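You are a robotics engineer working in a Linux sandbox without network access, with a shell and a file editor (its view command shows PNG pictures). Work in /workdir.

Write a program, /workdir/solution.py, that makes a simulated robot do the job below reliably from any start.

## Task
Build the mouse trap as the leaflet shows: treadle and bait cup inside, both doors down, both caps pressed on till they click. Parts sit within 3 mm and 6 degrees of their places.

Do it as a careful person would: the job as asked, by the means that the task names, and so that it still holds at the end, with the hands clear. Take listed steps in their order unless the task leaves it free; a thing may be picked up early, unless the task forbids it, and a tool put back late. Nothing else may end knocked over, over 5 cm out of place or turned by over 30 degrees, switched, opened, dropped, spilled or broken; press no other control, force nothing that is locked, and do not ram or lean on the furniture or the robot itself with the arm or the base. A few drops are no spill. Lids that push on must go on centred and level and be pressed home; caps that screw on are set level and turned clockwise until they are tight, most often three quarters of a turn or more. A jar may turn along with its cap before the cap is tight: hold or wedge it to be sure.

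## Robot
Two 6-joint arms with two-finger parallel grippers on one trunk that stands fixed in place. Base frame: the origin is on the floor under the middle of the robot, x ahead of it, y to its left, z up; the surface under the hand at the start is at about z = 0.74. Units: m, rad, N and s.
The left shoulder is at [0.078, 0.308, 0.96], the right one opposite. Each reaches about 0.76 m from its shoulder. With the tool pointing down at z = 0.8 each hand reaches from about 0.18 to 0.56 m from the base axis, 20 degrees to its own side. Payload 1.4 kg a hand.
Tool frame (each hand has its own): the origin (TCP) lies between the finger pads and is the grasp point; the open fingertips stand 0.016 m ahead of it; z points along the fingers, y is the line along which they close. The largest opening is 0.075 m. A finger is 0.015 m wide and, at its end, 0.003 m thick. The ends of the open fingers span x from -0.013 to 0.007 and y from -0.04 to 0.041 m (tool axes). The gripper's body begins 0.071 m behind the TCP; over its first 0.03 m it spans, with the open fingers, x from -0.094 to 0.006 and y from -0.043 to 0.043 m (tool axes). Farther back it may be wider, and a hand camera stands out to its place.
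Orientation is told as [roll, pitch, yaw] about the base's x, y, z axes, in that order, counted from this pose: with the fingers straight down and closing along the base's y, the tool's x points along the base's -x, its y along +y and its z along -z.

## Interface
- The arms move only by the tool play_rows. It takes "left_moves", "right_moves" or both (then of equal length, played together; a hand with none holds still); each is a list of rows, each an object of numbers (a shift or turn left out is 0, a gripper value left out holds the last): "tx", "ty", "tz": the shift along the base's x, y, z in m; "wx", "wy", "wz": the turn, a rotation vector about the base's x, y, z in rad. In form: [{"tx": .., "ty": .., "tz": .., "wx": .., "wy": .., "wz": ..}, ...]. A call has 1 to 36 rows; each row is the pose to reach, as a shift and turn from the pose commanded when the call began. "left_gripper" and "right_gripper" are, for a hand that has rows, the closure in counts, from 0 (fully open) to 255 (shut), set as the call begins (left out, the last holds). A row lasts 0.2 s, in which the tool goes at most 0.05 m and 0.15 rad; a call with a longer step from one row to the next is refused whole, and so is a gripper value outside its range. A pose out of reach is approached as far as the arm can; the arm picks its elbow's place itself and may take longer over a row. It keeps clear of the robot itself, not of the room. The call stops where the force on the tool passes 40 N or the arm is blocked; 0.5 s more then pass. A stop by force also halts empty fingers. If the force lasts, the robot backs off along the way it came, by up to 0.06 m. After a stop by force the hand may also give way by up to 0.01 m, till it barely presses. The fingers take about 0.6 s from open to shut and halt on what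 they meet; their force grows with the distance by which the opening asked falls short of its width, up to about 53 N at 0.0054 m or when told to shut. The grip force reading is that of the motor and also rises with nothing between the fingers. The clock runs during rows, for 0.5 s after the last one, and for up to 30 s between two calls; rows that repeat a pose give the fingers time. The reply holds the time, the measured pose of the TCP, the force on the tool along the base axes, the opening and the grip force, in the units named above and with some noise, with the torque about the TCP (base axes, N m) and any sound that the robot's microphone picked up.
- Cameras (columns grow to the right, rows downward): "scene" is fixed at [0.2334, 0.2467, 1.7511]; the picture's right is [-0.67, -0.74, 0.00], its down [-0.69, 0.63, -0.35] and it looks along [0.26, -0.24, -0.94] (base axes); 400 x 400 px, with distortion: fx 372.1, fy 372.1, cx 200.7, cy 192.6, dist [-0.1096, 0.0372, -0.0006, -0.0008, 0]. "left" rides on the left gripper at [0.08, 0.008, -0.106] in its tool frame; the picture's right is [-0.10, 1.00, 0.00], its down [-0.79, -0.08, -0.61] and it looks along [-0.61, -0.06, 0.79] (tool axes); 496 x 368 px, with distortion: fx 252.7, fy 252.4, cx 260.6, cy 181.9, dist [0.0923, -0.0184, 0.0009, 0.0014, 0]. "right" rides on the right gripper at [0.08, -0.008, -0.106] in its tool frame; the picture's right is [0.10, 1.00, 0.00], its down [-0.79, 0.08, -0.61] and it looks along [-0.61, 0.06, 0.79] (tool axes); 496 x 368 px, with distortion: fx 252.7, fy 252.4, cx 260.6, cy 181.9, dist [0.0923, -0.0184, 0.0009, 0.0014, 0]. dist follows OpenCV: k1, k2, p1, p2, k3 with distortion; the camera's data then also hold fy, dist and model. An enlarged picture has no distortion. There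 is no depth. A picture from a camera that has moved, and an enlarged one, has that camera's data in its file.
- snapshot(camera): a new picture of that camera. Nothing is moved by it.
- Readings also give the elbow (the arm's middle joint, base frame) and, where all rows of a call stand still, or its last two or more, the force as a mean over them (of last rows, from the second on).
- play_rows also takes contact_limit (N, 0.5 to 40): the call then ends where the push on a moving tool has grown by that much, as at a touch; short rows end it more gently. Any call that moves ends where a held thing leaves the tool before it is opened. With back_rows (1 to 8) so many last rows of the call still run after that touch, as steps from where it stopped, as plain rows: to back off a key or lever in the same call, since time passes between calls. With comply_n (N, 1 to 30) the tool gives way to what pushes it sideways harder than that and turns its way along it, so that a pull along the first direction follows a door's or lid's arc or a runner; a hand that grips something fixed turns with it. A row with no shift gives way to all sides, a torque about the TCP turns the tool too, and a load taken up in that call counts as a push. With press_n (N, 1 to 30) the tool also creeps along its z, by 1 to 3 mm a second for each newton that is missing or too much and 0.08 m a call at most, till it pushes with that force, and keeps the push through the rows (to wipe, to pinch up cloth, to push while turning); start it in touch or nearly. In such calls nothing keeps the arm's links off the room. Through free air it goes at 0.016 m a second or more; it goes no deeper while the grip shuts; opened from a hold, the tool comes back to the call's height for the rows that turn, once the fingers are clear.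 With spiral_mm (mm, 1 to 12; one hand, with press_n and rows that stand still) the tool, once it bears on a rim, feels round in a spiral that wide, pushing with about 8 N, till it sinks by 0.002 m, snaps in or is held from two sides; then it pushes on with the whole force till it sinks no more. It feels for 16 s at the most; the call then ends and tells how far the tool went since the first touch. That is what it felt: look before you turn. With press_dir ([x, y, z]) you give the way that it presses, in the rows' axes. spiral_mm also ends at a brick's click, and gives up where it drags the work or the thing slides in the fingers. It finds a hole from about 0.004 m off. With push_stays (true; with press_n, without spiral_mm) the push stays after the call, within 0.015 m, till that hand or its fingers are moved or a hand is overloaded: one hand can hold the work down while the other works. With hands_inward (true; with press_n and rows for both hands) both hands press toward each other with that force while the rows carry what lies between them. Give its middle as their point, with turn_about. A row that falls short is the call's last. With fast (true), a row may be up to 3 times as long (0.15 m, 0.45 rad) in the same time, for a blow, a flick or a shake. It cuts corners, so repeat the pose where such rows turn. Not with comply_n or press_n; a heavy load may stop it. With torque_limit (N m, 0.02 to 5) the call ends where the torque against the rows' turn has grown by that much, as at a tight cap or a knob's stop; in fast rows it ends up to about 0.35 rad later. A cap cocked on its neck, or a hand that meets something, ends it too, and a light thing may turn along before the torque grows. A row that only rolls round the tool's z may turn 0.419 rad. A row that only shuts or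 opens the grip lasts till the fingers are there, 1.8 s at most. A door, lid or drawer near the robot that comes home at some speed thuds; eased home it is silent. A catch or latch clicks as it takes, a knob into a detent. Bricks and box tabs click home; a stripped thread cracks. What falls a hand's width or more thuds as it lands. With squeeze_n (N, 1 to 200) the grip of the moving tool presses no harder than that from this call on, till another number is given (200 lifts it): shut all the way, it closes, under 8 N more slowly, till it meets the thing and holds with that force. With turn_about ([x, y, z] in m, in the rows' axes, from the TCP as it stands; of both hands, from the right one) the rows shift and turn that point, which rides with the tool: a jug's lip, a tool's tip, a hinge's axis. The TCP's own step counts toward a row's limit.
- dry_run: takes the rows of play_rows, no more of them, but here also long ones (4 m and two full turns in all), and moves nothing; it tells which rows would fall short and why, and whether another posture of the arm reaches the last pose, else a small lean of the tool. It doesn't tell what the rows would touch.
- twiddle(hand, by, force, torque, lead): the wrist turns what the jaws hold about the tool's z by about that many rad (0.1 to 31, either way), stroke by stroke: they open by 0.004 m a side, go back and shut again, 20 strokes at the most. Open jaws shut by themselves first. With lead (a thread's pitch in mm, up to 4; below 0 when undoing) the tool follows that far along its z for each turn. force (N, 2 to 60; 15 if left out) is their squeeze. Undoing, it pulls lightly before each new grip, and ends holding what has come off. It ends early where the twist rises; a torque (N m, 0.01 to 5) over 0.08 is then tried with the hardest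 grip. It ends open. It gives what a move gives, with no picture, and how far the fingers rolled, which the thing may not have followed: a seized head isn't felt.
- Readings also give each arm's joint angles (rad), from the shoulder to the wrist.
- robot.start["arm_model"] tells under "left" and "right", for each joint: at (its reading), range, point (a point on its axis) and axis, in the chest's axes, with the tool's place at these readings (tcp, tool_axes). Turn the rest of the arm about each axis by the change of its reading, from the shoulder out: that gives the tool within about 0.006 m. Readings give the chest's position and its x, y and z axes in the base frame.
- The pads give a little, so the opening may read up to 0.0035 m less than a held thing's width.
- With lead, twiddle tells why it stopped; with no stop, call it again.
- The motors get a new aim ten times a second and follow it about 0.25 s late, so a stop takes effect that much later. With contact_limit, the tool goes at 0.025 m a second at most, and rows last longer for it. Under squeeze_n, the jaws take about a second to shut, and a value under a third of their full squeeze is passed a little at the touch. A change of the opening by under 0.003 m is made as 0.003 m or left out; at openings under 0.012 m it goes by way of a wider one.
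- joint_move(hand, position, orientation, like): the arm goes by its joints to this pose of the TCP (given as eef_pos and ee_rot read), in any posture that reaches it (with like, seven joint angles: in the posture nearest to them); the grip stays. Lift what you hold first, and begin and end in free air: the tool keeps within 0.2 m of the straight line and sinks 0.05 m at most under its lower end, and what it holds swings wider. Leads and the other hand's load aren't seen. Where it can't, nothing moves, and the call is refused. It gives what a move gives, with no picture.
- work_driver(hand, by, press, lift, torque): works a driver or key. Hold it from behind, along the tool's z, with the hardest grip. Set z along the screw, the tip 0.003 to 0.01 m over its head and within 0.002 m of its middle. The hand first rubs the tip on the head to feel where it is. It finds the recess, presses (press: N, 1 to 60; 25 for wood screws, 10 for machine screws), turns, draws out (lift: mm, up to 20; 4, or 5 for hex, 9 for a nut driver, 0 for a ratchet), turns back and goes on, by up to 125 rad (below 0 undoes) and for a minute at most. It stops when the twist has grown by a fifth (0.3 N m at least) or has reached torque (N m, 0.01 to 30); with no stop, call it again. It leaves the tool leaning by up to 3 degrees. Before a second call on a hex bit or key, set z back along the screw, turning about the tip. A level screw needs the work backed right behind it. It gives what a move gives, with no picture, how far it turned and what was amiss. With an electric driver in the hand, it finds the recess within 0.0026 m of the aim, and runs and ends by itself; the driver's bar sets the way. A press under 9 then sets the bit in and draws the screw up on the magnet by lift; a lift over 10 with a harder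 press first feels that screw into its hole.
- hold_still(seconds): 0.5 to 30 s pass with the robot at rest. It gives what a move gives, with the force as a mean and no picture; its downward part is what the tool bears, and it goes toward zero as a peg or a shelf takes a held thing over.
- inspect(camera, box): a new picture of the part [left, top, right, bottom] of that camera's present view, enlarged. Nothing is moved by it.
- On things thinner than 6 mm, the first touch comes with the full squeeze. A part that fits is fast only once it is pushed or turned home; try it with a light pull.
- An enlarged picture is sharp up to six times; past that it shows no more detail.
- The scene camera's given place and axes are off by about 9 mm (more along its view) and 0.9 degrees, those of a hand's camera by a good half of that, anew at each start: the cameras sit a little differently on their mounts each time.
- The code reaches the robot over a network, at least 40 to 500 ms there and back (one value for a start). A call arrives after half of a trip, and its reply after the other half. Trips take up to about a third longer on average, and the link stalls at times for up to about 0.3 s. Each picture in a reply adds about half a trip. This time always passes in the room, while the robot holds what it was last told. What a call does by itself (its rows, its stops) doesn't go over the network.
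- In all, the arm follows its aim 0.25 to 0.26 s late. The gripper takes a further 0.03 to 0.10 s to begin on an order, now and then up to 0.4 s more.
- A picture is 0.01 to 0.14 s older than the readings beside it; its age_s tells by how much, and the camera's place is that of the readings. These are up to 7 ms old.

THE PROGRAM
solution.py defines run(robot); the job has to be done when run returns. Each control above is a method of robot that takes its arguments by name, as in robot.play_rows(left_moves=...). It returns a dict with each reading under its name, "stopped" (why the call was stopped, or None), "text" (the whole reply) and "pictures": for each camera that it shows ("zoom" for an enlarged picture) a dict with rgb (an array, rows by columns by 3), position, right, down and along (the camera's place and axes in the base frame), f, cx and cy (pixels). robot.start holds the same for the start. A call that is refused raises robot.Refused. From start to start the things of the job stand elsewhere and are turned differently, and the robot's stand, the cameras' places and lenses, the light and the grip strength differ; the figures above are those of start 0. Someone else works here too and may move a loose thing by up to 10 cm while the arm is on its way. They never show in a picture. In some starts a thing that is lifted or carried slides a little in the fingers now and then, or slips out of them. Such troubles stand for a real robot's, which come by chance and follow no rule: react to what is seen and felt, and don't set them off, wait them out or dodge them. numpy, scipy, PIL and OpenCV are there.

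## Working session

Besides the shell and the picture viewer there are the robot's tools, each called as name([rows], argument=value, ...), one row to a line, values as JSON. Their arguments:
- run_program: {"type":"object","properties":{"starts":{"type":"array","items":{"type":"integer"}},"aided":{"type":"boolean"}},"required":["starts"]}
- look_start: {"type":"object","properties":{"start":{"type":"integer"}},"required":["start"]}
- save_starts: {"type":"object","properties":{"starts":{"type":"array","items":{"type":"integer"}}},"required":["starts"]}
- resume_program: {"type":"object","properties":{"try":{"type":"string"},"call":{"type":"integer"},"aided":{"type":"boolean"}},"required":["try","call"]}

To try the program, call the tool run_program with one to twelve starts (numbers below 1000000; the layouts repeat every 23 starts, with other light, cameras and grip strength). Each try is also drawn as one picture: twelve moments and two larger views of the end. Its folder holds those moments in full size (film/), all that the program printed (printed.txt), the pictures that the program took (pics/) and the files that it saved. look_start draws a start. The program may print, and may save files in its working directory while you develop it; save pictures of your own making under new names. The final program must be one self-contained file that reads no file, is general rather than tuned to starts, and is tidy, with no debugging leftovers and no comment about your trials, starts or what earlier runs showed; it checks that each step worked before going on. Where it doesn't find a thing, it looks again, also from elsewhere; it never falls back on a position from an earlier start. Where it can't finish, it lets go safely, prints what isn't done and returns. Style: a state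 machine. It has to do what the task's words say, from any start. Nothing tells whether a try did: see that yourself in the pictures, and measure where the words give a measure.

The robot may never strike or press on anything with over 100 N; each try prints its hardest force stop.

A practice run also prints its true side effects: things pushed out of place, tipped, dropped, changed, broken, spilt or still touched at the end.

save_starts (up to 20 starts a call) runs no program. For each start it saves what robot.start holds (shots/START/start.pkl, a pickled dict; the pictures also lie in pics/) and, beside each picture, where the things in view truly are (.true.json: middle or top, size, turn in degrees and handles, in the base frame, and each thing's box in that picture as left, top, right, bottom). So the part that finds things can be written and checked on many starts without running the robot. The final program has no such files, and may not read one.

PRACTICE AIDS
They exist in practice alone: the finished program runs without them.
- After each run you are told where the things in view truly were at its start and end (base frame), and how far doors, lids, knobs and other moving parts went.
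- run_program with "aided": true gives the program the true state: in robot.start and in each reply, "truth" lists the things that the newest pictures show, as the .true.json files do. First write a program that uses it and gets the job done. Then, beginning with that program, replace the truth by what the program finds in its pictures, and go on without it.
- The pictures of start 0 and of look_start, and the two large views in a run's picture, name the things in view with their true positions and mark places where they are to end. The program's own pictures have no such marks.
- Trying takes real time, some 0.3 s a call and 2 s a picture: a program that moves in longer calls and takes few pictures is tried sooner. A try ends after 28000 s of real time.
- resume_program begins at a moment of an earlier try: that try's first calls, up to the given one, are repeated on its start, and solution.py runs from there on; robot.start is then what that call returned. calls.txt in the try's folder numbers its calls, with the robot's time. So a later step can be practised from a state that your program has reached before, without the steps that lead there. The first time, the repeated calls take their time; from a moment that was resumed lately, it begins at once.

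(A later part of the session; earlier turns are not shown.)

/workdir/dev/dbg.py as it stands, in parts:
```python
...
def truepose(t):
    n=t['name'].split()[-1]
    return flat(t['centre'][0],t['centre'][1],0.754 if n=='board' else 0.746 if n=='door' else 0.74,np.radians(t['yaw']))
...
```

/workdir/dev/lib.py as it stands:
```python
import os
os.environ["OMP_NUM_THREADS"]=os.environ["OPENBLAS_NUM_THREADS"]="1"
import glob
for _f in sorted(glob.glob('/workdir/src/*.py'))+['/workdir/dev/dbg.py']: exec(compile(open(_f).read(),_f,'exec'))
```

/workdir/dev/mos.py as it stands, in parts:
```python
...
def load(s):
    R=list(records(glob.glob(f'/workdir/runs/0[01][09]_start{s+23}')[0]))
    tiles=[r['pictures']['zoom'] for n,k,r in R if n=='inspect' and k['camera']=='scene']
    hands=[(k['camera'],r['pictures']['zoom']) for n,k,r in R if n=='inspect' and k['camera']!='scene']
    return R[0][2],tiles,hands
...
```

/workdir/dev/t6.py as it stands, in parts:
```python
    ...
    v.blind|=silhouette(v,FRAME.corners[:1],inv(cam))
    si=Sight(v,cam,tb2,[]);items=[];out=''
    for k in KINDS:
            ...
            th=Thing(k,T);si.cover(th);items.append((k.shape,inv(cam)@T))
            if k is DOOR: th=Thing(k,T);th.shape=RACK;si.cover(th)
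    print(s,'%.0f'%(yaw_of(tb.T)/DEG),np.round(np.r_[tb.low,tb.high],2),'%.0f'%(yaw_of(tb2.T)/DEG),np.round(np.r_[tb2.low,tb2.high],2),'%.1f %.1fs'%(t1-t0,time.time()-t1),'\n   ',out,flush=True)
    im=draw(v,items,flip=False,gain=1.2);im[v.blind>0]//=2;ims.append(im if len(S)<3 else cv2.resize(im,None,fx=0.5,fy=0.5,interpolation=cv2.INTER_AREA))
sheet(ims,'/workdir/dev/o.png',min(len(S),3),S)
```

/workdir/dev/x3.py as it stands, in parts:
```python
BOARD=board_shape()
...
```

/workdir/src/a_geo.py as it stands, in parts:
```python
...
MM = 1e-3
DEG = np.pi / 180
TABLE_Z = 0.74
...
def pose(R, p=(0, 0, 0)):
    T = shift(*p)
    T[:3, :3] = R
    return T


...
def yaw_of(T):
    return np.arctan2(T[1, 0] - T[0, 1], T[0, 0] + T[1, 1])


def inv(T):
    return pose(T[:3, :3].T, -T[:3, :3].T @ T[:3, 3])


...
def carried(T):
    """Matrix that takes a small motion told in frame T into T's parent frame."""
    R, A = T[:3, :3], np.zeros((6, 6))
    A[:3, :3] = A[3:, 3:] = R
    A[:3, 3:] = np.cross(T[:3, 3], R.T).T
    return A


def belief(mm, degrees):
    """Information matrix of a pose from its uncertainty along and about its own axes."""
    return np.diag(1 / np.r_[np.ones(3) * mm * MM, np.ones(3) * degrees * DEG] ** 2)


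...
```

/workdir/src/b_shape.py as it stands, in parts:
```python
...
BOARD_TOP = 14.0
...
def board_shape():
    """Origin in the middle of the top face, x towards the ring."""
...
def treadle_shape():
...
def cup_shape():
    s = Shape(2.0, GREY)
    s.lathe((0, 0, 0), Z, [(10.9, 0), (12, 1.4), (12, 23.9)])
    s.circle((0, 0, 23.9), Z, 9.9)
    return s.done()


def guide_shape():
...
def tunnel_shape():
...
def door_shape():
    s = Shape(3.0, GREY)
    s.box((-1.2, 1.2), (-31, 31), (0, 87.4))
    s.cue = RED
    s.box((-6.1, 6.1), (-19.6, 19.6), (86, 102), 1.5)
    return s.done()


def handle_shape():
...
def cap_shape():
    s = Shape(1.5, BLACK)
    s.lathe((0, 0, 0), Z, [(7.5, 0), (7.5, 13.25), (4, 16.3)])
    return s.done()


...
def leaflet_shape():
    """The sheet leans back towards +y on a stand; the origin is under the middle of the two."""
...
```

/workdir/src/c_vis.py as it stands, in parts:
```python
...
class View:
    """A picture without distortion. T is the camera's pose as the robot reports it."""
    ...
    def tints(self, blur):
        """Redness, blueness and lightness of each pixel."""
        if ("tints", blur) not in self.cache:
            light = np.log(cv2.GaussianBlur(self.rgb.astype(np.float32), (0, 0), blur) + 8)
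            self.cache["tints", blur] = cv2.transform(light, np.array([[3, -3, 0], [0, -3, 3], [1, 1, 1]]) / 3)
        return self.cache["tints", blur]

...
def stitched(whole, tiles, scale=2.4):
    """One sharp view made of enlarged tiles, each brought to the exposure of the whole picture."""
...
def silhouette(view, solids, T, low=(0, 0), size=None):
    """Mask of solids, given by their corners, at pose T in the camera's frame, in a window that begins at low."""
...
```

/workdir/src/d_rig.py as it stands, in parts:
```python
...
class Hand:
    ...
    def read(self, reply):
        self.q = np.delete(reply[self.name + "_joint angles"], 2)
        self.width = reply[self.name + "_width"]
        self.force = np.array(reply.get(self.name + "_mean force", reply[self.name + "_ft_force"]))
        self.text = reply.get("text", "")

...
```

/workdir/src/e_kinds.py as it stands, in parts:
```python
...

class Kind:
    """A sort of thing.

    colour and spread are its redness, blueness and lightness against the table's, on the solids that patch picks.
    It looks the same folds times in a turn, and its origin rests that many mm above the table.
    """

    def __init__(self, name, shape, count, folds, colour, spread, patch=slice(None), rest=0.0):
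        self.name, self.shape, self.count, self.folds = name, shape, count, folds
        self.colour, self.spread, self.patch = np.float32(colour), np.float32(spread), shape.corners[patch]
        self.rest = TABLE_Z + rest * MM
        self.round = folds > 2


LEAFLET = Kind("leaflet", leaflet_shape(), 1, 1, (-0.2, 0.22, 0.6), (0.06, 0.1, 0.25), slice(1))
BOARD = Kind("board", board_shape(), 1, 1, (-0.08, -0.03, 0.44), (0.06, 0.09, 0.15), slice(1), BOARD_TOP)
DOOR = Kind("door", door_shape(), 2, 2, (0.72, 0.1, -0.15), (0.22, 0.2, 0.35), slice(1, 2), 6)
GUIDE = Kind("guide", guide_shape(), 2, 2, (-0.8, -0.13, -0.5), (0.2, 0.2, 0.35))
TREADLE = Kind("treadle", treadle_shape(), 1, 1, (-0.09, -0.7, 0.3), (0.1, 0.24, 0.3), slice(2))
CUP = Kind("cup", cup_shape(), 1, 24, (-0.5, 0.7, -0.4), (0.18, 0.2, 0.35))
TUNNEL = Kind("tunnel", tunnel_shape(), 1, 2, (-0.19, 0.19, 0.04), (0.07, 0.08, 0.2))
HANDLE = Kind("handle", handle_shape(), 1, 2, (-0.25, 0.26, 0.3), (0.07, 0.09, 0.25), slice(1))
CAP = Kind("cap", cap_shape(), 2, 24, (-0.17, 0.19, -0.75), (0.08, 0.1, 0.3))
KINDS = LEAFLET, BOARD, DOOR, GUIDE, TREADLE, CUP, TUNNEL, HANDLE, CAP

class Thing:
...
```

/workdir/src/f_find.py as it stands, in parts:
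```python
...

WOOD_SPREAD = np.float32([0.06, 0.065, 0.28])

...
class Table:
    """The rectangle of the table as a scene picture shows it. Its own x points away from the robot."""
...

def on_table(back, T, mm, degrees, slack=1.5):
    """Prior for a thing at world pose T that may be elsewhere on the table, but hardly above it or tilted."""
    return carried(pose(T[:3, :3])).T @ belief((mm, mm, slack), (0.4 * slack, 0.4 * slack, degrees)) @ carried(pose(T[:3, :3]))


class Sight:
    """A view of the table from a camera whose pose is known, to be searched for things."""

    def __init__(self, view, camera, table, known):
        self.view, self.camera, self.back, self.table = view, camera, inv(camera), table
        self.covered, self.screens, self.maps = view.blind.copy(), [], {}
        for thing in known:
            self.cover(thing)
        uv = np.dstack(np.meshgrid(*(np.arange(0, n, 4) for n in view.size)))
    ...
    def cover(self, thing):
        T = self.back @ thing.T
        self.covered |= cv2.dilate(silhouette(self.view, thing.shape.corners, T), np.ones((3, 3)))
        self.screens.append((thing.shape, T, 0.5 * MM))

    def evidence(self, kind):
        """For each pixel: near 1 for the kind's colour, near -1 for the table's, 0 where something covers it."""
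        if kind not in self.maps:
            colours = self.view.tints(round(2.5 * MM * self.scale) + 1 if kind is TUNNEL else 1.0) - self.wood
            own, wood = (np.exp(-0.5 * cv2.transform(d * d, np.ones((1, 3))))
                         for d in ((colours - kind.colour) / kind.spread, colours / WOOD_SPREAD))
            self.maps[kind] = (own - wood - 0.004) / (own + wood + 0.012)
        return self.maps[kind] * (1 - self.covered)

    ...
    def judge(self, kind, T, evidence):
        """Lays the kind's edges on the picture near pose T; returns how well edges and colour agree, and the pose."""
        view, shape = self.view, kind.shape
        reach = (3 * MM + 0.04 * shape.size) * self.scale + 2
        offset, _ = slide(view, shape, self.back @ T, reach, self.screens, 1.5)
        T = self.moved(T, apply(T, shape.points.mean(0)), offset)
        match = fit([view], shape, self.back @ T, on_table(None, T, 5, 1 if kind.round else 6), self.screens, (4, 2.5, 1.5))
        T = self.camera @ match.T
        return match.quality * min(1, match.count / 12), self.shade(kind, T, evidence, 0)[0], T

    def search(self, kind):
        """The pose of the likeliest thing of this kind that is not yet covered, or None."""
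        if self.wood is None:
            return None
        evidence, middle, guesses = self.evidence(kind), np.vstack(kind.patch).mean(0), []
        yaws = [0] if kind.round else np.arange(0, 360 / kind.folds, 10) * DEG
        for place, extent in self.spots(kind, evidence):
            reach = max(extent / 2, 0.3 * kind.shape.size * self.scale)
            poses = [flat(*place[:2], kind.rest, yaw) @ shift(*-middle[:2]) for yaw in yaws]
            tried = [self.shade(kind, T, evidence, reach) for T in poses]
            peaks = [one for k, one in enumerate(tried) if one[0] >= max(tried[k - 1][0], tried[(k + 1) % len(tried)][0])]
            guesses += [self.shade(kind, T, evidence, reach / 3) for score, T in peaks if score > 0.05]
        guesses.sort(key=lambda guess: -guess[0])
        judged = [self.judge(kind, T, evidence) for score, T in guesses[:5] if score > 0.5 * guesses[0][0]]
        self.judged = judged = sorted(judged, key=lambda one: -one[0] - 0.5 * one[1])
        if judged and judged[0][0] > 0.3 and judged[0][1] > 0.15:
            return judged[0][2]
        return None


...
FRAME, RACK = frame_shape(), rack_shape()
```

View /workdir/dev/o.png

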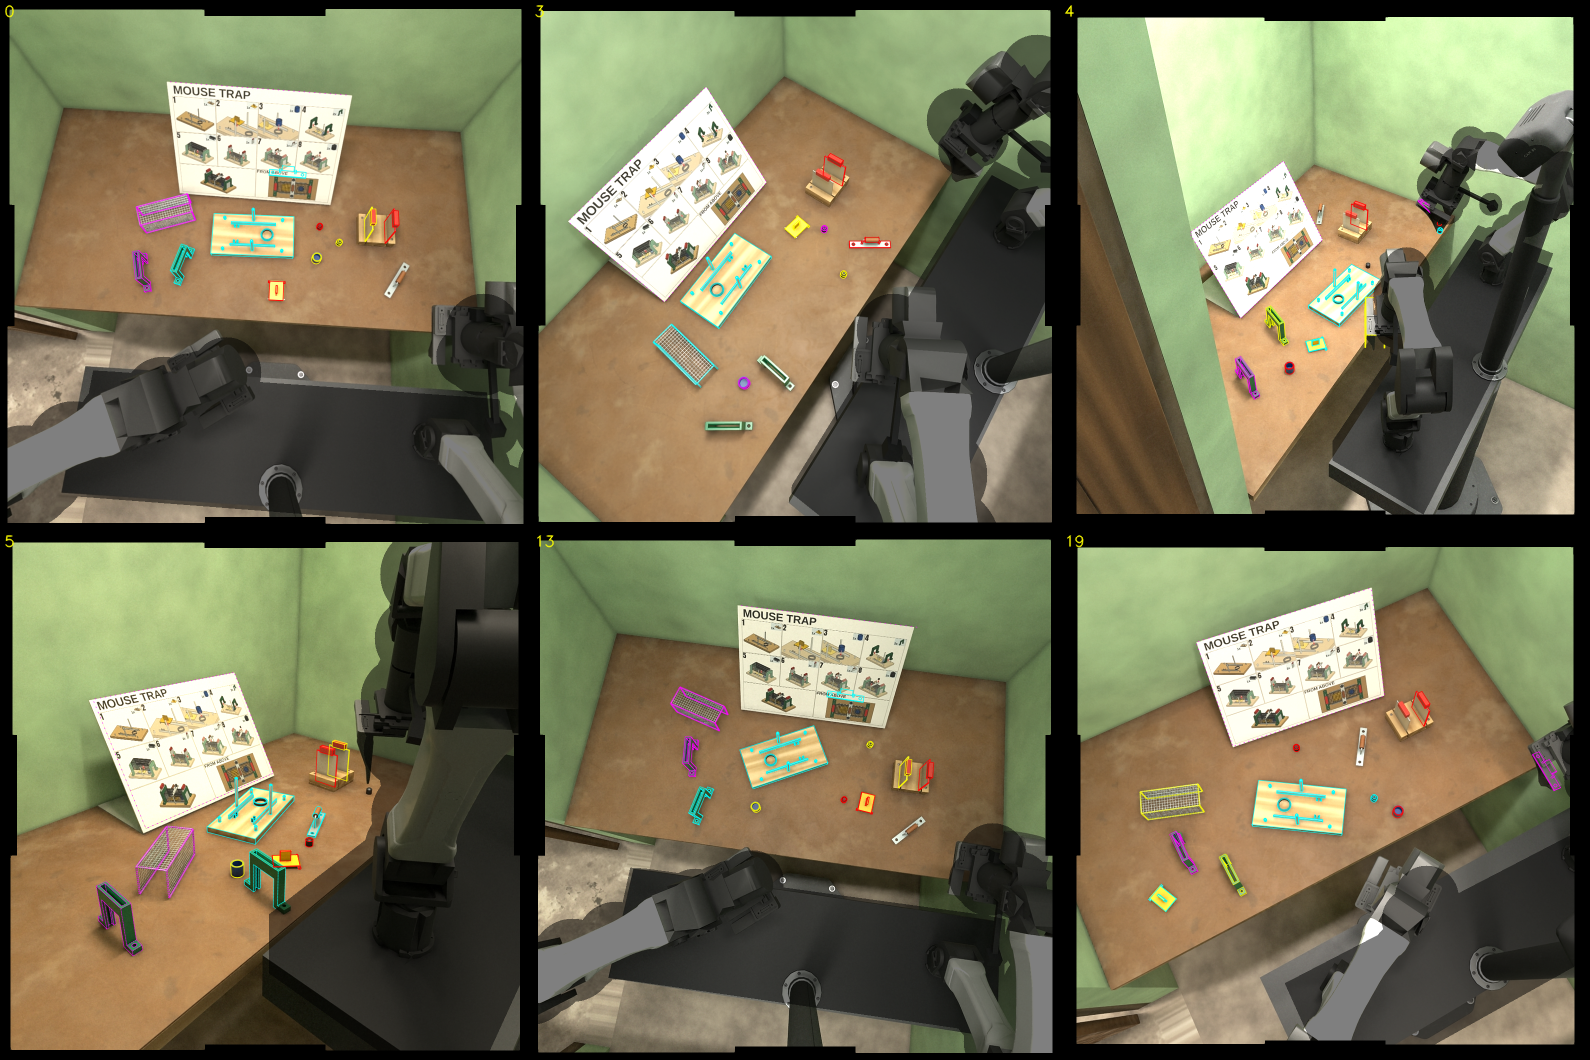

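```bash
cd /workdir; cat > /tmp/a.py <<'E'
exec(open('/workdir/dev/lib.py').read())
d=pickle.load(open(f'/workdir/dev/sv/0.pkl','rb'));v=stitched(d['whole'],d['tiles']);si=Sight(v,v.T,Table(View(d['whole'])),[])
T=si.search(LEAFLET);print(T);si.cover(Thing(LEAFLET,T));print(si.covered.sum(),[len(c) for c in LEAFLET.shape.corners],LEAFLET.shape.corners)
im=v.rgb[:,:,::-1].copy();im[si.covered>0]//=2;cv2.imwrite('dev/o.png',im[::2,::2])
for s,k,box in ((3,GUIDE,0),(0,HANDLE,0),(13,HANDLE,0),(19,HANDLE,0),(17,HANDLE,0)):
    d=pickle.load(open(f'/workdir/dev/sv/{s}.pkl','rb'));v=stitched(d['whole'],d['tiles']);si=Sight(v,v.T,Table(View(d['whole'])),[])
    B=si.search(BOARD);cam=truepose([t for t in d['things'] if 'board' in t['name']][0])@inv(B)@v.T
    for t in d['things']:
        if t['name'].endswith(k.name): print(s,k.name,np.percentile(v.tints(1.0)[cv2.erode(silhouette(v,k.patch,inv(cam)@truepose(t)),np.ones((3,3)))>0]-si.wood,[20,50,80],axis=0).T.round(2).tolist(),si.wood)
E
python /tmp/a.py
```

```text
[[ 0.0221 -0.9998 -0.0011  0.8602]
 [ 0.9998  0.0221 -0.0002  0.1202]
 [ 0.0002 -0.0011  1.      0.7399]
 [ 0.      0.      0.      1.    ]]
128495 [8, 6] [array([[-0.21  , -0.0965,  0.002 ],
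       [-0.21  , -0.0956,  0.0015],
       [ 0.21  , -0.0965,  0.002 ],
       [ 0.21  , -0.0956,  0.0015],
       [ 0.21  ,  0.052 ,  0.263 ],
       [ 0.21  ,  0.0529,  0.2625],
       [-0.21  ,  0.052 ,  0.263 ],
       [-0.21  ,  0.0529,  0.2625]]), array([[-0.205 , -0.09  ,  0.    ],
       [-0.205 ,  0.055 ,  0.258 ],
       [-0.205 ,  0.0965,  0.    ],
       [ 0.205 , -0.09  ,  0.    ],
       [ 0.205 ,  0.055 ,  0.258 ],
       [ 0.205 ,  0.0965,  0.    ]])]
3 guide [[-0.66, -0.48, -0.38], [-0.06, 0.07, 0.13], [-0.39, -0.0, 0.28]] [ 0.2211 -0.3312  4.7583]
3 guide [[-0.44, -0.35, -0.29], [0.09, 0.16, 0.2], [-0.07, 0.37, 0.54]] [ 0.2211 -0.3312  4.7583]
0 handle [[-0.27, -0.24, -0.07], [0.11, 0.26, 0.29], [0.02, 0.4, 0.58]] [ 0.2503 -0.3487  4.6375]
13 handle [[-0.27, -0.18, 0.09], [-0.03, 0.21, 0.28], [-0.06, 0.26, 0.66]] [ 0.2275 -0.3565  4.5147]
19 handle [[-0.28, -0.25, 0.06], [0.02, 0.26, 0.29], [0.04, 0.41, 0.66]] [ 0.2535 -0.3412  4.6906]
17 handle [[-0.28, -0.25, 0.12], [-0.05, 0.25, 0.28], [0.01, 0.33, 0.64]] [ 0.2342 -0.317   4.4786]
```

```bash
cd /workdir; python - <<'E'
s=open('src/e_kinds.py').read()
old=s[s.index('class Kind'):s.index('KINDS =')]
new='''class Kind:
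    """A sort of thing.

    colour and spread are its redness, blueness and lightness against the table's, on the solids that patch picks;
    a highlight takes it up to the share gloss of the way to white. It looks the same folds times in a turn, and
    its origin rests that many mm above the table.
    """

    def __init__(self, name, shape, count, folds, colour, spread, gloss=0.0, patch=slice(None), rest=0.0):
        self.name, self.shape, self.count, self.folds = name, shape, count, folds
        self.colour, self.spread, self.gloss = np.float32(colour), np.float32(spread), gloss
        self.patch, self.rest, self.round = shape.corners[patch], TABLE_Z + rest * MM, folds > 2


LEAFLET = Kind("leaflet", leaflet_shape(), 1, 1, (-0.2, 0.22, 0.6), (0.06, 0.1, 0.25), 0, slice(1))
BOARD = Kind("board", board_shape(), 1, 1, (-0.08, -0.03, 0.44), (0.06, 0.09, 0.15), 0.5, slice(1), BOARD_TOP)
DOOR = Kind("door", door_shape(), 2, 2, (0.72, 0.1, -0.15), (0.2, 0.2, 0.35), 0.4, slice(1, 2), 6)
GUIDE = Kind("guide", guide_shape(), 2, 2, (-0.8, -0.13, -0.5), (0.13, 0.15, 0.3), 0.8)
TREADLE = Kind("treadle", treadle_shape(), 1, 1, (-0.09, -0.7, 0.3), (0.1, 0.22, 0.3), 0.4, slice(2))
CUP = Kind("cup", cup_shape(), 1, 24, (-0.5, 0.7, -0.4), (0.16, 0.18, 0.35), 0.4)
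TUNNEL = Kind("tunnel", tunnel_shape(), 1, 2, (-0.19, 0.19, 0.04), (0.07, 0.08, 0.2), 0.3)
HANDLE = Kind("handle", handle_shape(), 1, 2, (-0.25, 0.26, 0.25), (0.07, 0.09, 0.25), 1, slice(1))
CAP = Kind("cap", cap_shape(), 2, 24, (-0.17, 0.19, -0.8), (0.08, 0.1, 0.3), 0.3)
'''
s=s.replace(old,new);open('src/e_kinds.py','w').write(s)
s=open('src/f_find.py').read()
s=s.replace("WOOD_SPREAD = np.float32([0.06, 0.065, 0.28])","WOOD_SPREAD, WHITE = np.float32([0.06, 0.065, 0.28]), np.float32([-0.24, 0.27, 0.75])")
old=s[s.index("            own, wood = (np.exp"):s.index("            self.maps[kind] = ")]
new='''            off, shine = (colours - kind.colour) / kind.spread, (WHITE - kind.colour) / kind.spread
            off -= np.clip(cv2.transform(off, shine[None]) / (shine @ shine), 0, kind.gloss)[..., None] * shine
            own, wood = (np.exp(-0.5 * cv2.transform(d * d, np.ones((1, 3)))) for d in (off, colours / WOOD_SPREAD))
'''
s=s.replace(old,new)
s=s.replace("""        yaws = [0] if kind.round else np.arange(0, 360 / kind.folds, 10) * DEG
""","""        yaws = [0] if kind.round else np.arange(0, 360 / kind.folds, 10) * DEG
        if kind is LEAFLET:
            yaws = yaw_of(self.table.T) + np.arange(-130, -40, 10) * DEG
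""")
s=s.replace("judged[0][0] > 0.3 and judged[0][1] > 0.15","judged[0][0] + 0.5 * judged[0][1] > 0.76 and judged[0][1] > 0.1")
old=s[s.index("def on_table"):s.index("class Sight")]
new='''def on_table(T, mm, degrees, slack=1.5):
    """Prior for a thing at world pose T that may be elsewhere on the table, but hardly above it or tilted."""
    upright = carried(pose(T[:3, :3]))
    return upright.T @ belief((mm, mm, slack), (0.4 * slack, 0.4 * slack, degrees)) @ upright


'''
s=s.replace(old,new).replace("on_table(None, ","on_table(")
open('src/f_find.py','w').write(s)
s=open('dev/t6.py').read()
s=s.replace("            if k is DOOR: th=Thing(k,T);th.shape=RACK;si.cover(th)\n","            if k is DOOR: doors.append(T)\n        for T in (doors if k is DOOR else []): th=Thing(k,T);th.shape=RACK;si.cover(th)\n").replace("items=[];","items=[];doors=[];").replace("e[0]>35","e[0]>70")
s=s.replace("print(s,'%.0f'%(yaw_of(tb.T)/DEG),np.round(np.r_[tb.low,tb.high],2),'%.0f'%(yaw_of(tb2.T)/DEG),np.round(np.r_[tb2.low,tb2.high],2),'%.1f %.1fs'%(t1-t0,time.time()-t1),'\\n   ',out,flush=True)","print(s,out,flush=True)")
open('dev/t6.py','w').write(s)
E
python dev/t6.py
```

```text
0  lea 0.78/0.73 boa 0.71/0.72 doo 0.55/0.89 doo 0.55/0.89 gui 0.66/0.67 gui 0.63/0.68 tre 0.61/0.86 BAD(22,179) cup 0.76/0.82 tun 0.66/0.96 han 0.85/0.60 cap 0.88/0.41 cap 0.89/0.37
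1  lea 0.96/0.70 boa 0.84/0.67 doo 0.57/0.84 doo 0.53/0.88 gui 0.85/0.72 gui 0.77/0.78 tre 0.74/0.85 cup 0.80/0.86 tun 0.71/0.96 han 0.90/0.63 cap 0.94/0.61 cap 0.92/0.45
2  lea 0.81/0.74 boa 0.73/0.68 doo 0.60/0.89 doo 0.55/0.90 gui 0.86/0.82 gui 0.77/0.64 tre 0.68/0.83 cup 0.78/0.76 tun 0.69/0.96 han 0.90/0.50 cap 0.93/0.66 cap 0.83/0.60
3  lea 0.98/0.72 boa 0.76/0.60 doo 0.58/0.88 doo 0.53/0.90 gui 0.79/0.85 gui 0.79/0.84 tre 0.70/0.89 cup 0.71/0.96 tun 0.83/0.94 han 0.73/0.71 cap 0.91/0.48 cap 0.86/0.34
4  lea 0.97/0.71 boa 0.65/0.57 doo 0.48/0.85 doo 0.60/0.34 gui 0.70/0.46 gui 0.64/0.53 tre 0.71/0.78 cup MISS[[0.26, 0.19]] tunnel MISS[[0.44, 0.38]] handle MISS[[0.38, 0.62]] cap MISS[[0.34, 0.4]] cap MISS[[0.34, 0.4]]
5  lea 0.79/0.70 boa 0.75/0.38 doo 0.63/0.73 doo 0.54/0.74 gui 0.80/0.46 gui 0.80/0.38 tre 0.68/0.43 cup 0.81/0.55 tun 0.78/0.85 han 0.78/0.74 cap 0.77/0.24 cap 0.76/0.21
6  lea 0.87/0.71 boa 0.82/0.69 doo 0.55/0.90 doo 0.55/0.90 gui 0.84/0.76 gui 0.71/0.73 tre 0.64/0.86 cup 0.82/0.76 tun 0.82/0.95 han 0.95/0.54 cap 0.93/0.60 cap 0.92/0.54
7  lea 0.71/0.70 boa 0.68/0.63 door MISS[[0.48, 0.37]] door MISS[[0.48, 0.37]] gui 0.64/0.60 gui 0.64/0.58 tre 0.58/0.92 cup 0.70/0.78 tun 0.63/0.93 han 0.81/0.49 cap 0.90/0.46 cap 0.90/0.30
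8  lea 0.89/0.72 boa 0.70/0.51 doo 0.46/0.84 doo 0.58/0.39 gui 0.69/0.48 guide MISS[[0.46, 0.52]] tre 0.75/0.66 cup 0.74/0.61 tun 0.64/0.79 han 0.72/0.74 cap 0.84/0.31 cap 0.79/0.22
9  lea 0.62/0.75 boa 0.78/0.73 doo 0.57/0.89 doo 0.54/0.88 gui 0.70/0.68 gui 0.64/0.72 tre 0.69/0.79 cup 0.76/0.92 tun 0.70/0.96 han 0.88/0.58 cap 0.93/0.76 cap 0.91/0.54
10  lea 0.95/0.70 boa 0.82/0.63 door MISS[[0.23, 0.26]] door MISS[[0.23, 0.26]] gui 0.79/0.64 gui 0.74/0.66 tre 0.72/0.89 cup 0.74/0.75 tun 0.59/0.93 han 0.77/0.78 cap 0.94/0.56 cap 0.92/0.55
11  lea 0.81/0.73 boa 0.74/0.70 doo 0.54/0.84 doo 0.51/0.86 gui 0.69/0.74 gui 0.68/0.75 tre 0.70/0.96 cup 0.74/0.86 tun 0.58/0.94 han 0.81/0.72 cap 0.92/0.72 cap 0.88/0.38
12  lea 0.74/0.73 boa 0.67/0.65 doo 0.72/0.93 doo 0.60/0.93 gui 0.81/0.64 gui 0.77/0.64 tre 0.62/0.62 cup 0.84/0.59 tun 0.64/0.96 han 0.73/0.77 cap 0.93/0.59 cap 0.91/0.54
13  lea 0.77/0.72 boa 0.75/0.63 doo 0.56/0.86 doo 0.54/0.86 gui 0.66/0.60 gui 0.59/0.65 tre 0.77/0.94 cup 0.75/0.90 tun 0.67/0.94 han 0.79/0.49 cap 0.94/0.44 cap 0.88/0.56
14  lea 0.98/0.73 boa 0.81/0.71 doo 0.54/0.82 doo 0.49/0.88 gui 0.82/0.76 gui 0.66/0.66 tre 0.71/0.94 cup 0.79/0.85 tun 0.64/0.96 han 0.86/0.58 cap 0.93/0.67 cap 0.88/0.57
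15  lea 0.84/0.72 boa 0.76/0.54 doo 0.46/0.86 door MISS[[0.34, 0.26]] gui 0.83/0.57 guide MISS[[0.22, 0.6]] tre 0.62/0.62 cup 0.92/0.53 tun 0.59/0.94 han 0.54/0.46 cap 0.89/0.36 cap 0.84/0.40
16  lea 0.86/0.72 boa 0.77/0.62 doo 0.64/0.91 doo 0.64/0.88 gui 0.80/0.66 gui 0.77/0.66 tre 0.74/0.96 cup 0.74/0.69 tun 0.64/0.91 han 0.76/0.75 cap 0.93/0.66 cap 0.95/0.57
17  lea 0.76/0.74 boa 0.79/0.67 doo 0.49/0.86 doo 0.47/0.88 gui 0.70/0.76 gui 0.71/0.72 tre 0.70/0.92 BAD(9,-179) cup 0.72/0.88 tun 0.65/0.96 han 0.86/0.54 cap 0.92/0.68 cap 0.82/0.52
18  lea 0.76/0.72 boa 0.80/0.65 door MISS[[0.38, 0.22]] door MISS[[0.38, 0.22]] gui 0.85/0.78 gui 0.74/0.69 tre 0.71/0.90 cup 0.78/0.69 tun 0.73/0.96 han 0.86/0.63 cap 0.91/0.51 cap 0.89/0.40
19  lea 0.90/0.72 boa 0.83/0.69 doo 0.56/0.90 doo 0.55/0.86 gui 0.80/0.87 gui 0.64/0.71 tre 0.66/0.84 cup 0.75/0.80 tun 0.72/0.97 han 0.88/0.48 cap 0.92/0.54 cap 0.89/0.50
20  lea 0.82/0.74 boa 0.81/0.75 doo 0.66/0.91 doo 0.62/0.93 gui 0.80/0.66 gui 0.77/0.65 tre 0.73/0.87 cup 0.76/0.71 tun 0.71/0.96 han 0.81/0.70 cap 0.93/0.71 cap 0.94/0.64
21  lea 0.77/0.74 boa 0.72/0.74 doo 0.50/0.91 doo 0.48/0.87 gui 0.66/0.75 gui 0.66/0.71 tre 0.65/0.81 cup 0.73/0.86 tun 0.69/0.97 han 0.86/0.51 cap 0.93/0.49 cap 0.89/0.45
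22  lea 0.86/0.71 boa 0.74/0.66 doo 0.53/0.87 doo 0.48/0.87 gui 0.65/0.67 gui 0.65/0.61 tre 0.76/0.96 cup 0.78/0.80 tun 0.62/0.94 han 0.76/0.75 cap 0.92/0.56 cap 0.92/0.50
```

```bash
cd /workdir; sed -i 's/im if len(S)<3 else cv2.resize(im,None,fx=0.5,fy=0.5,interpolation=cv2.INTER_AREA)/im[330:900,50:850] if len(S)<5 else cv2.resize(im,None,fx=0.5,fy=0.5,interpolation=cv2.INTER_AREA)/; s/min(len(S),3)/2 if len(S)<5 else 3/' dev/t6.py; python dev/t6.py 4 8 15 7 >/dev/null
```

```text
(no output)
```

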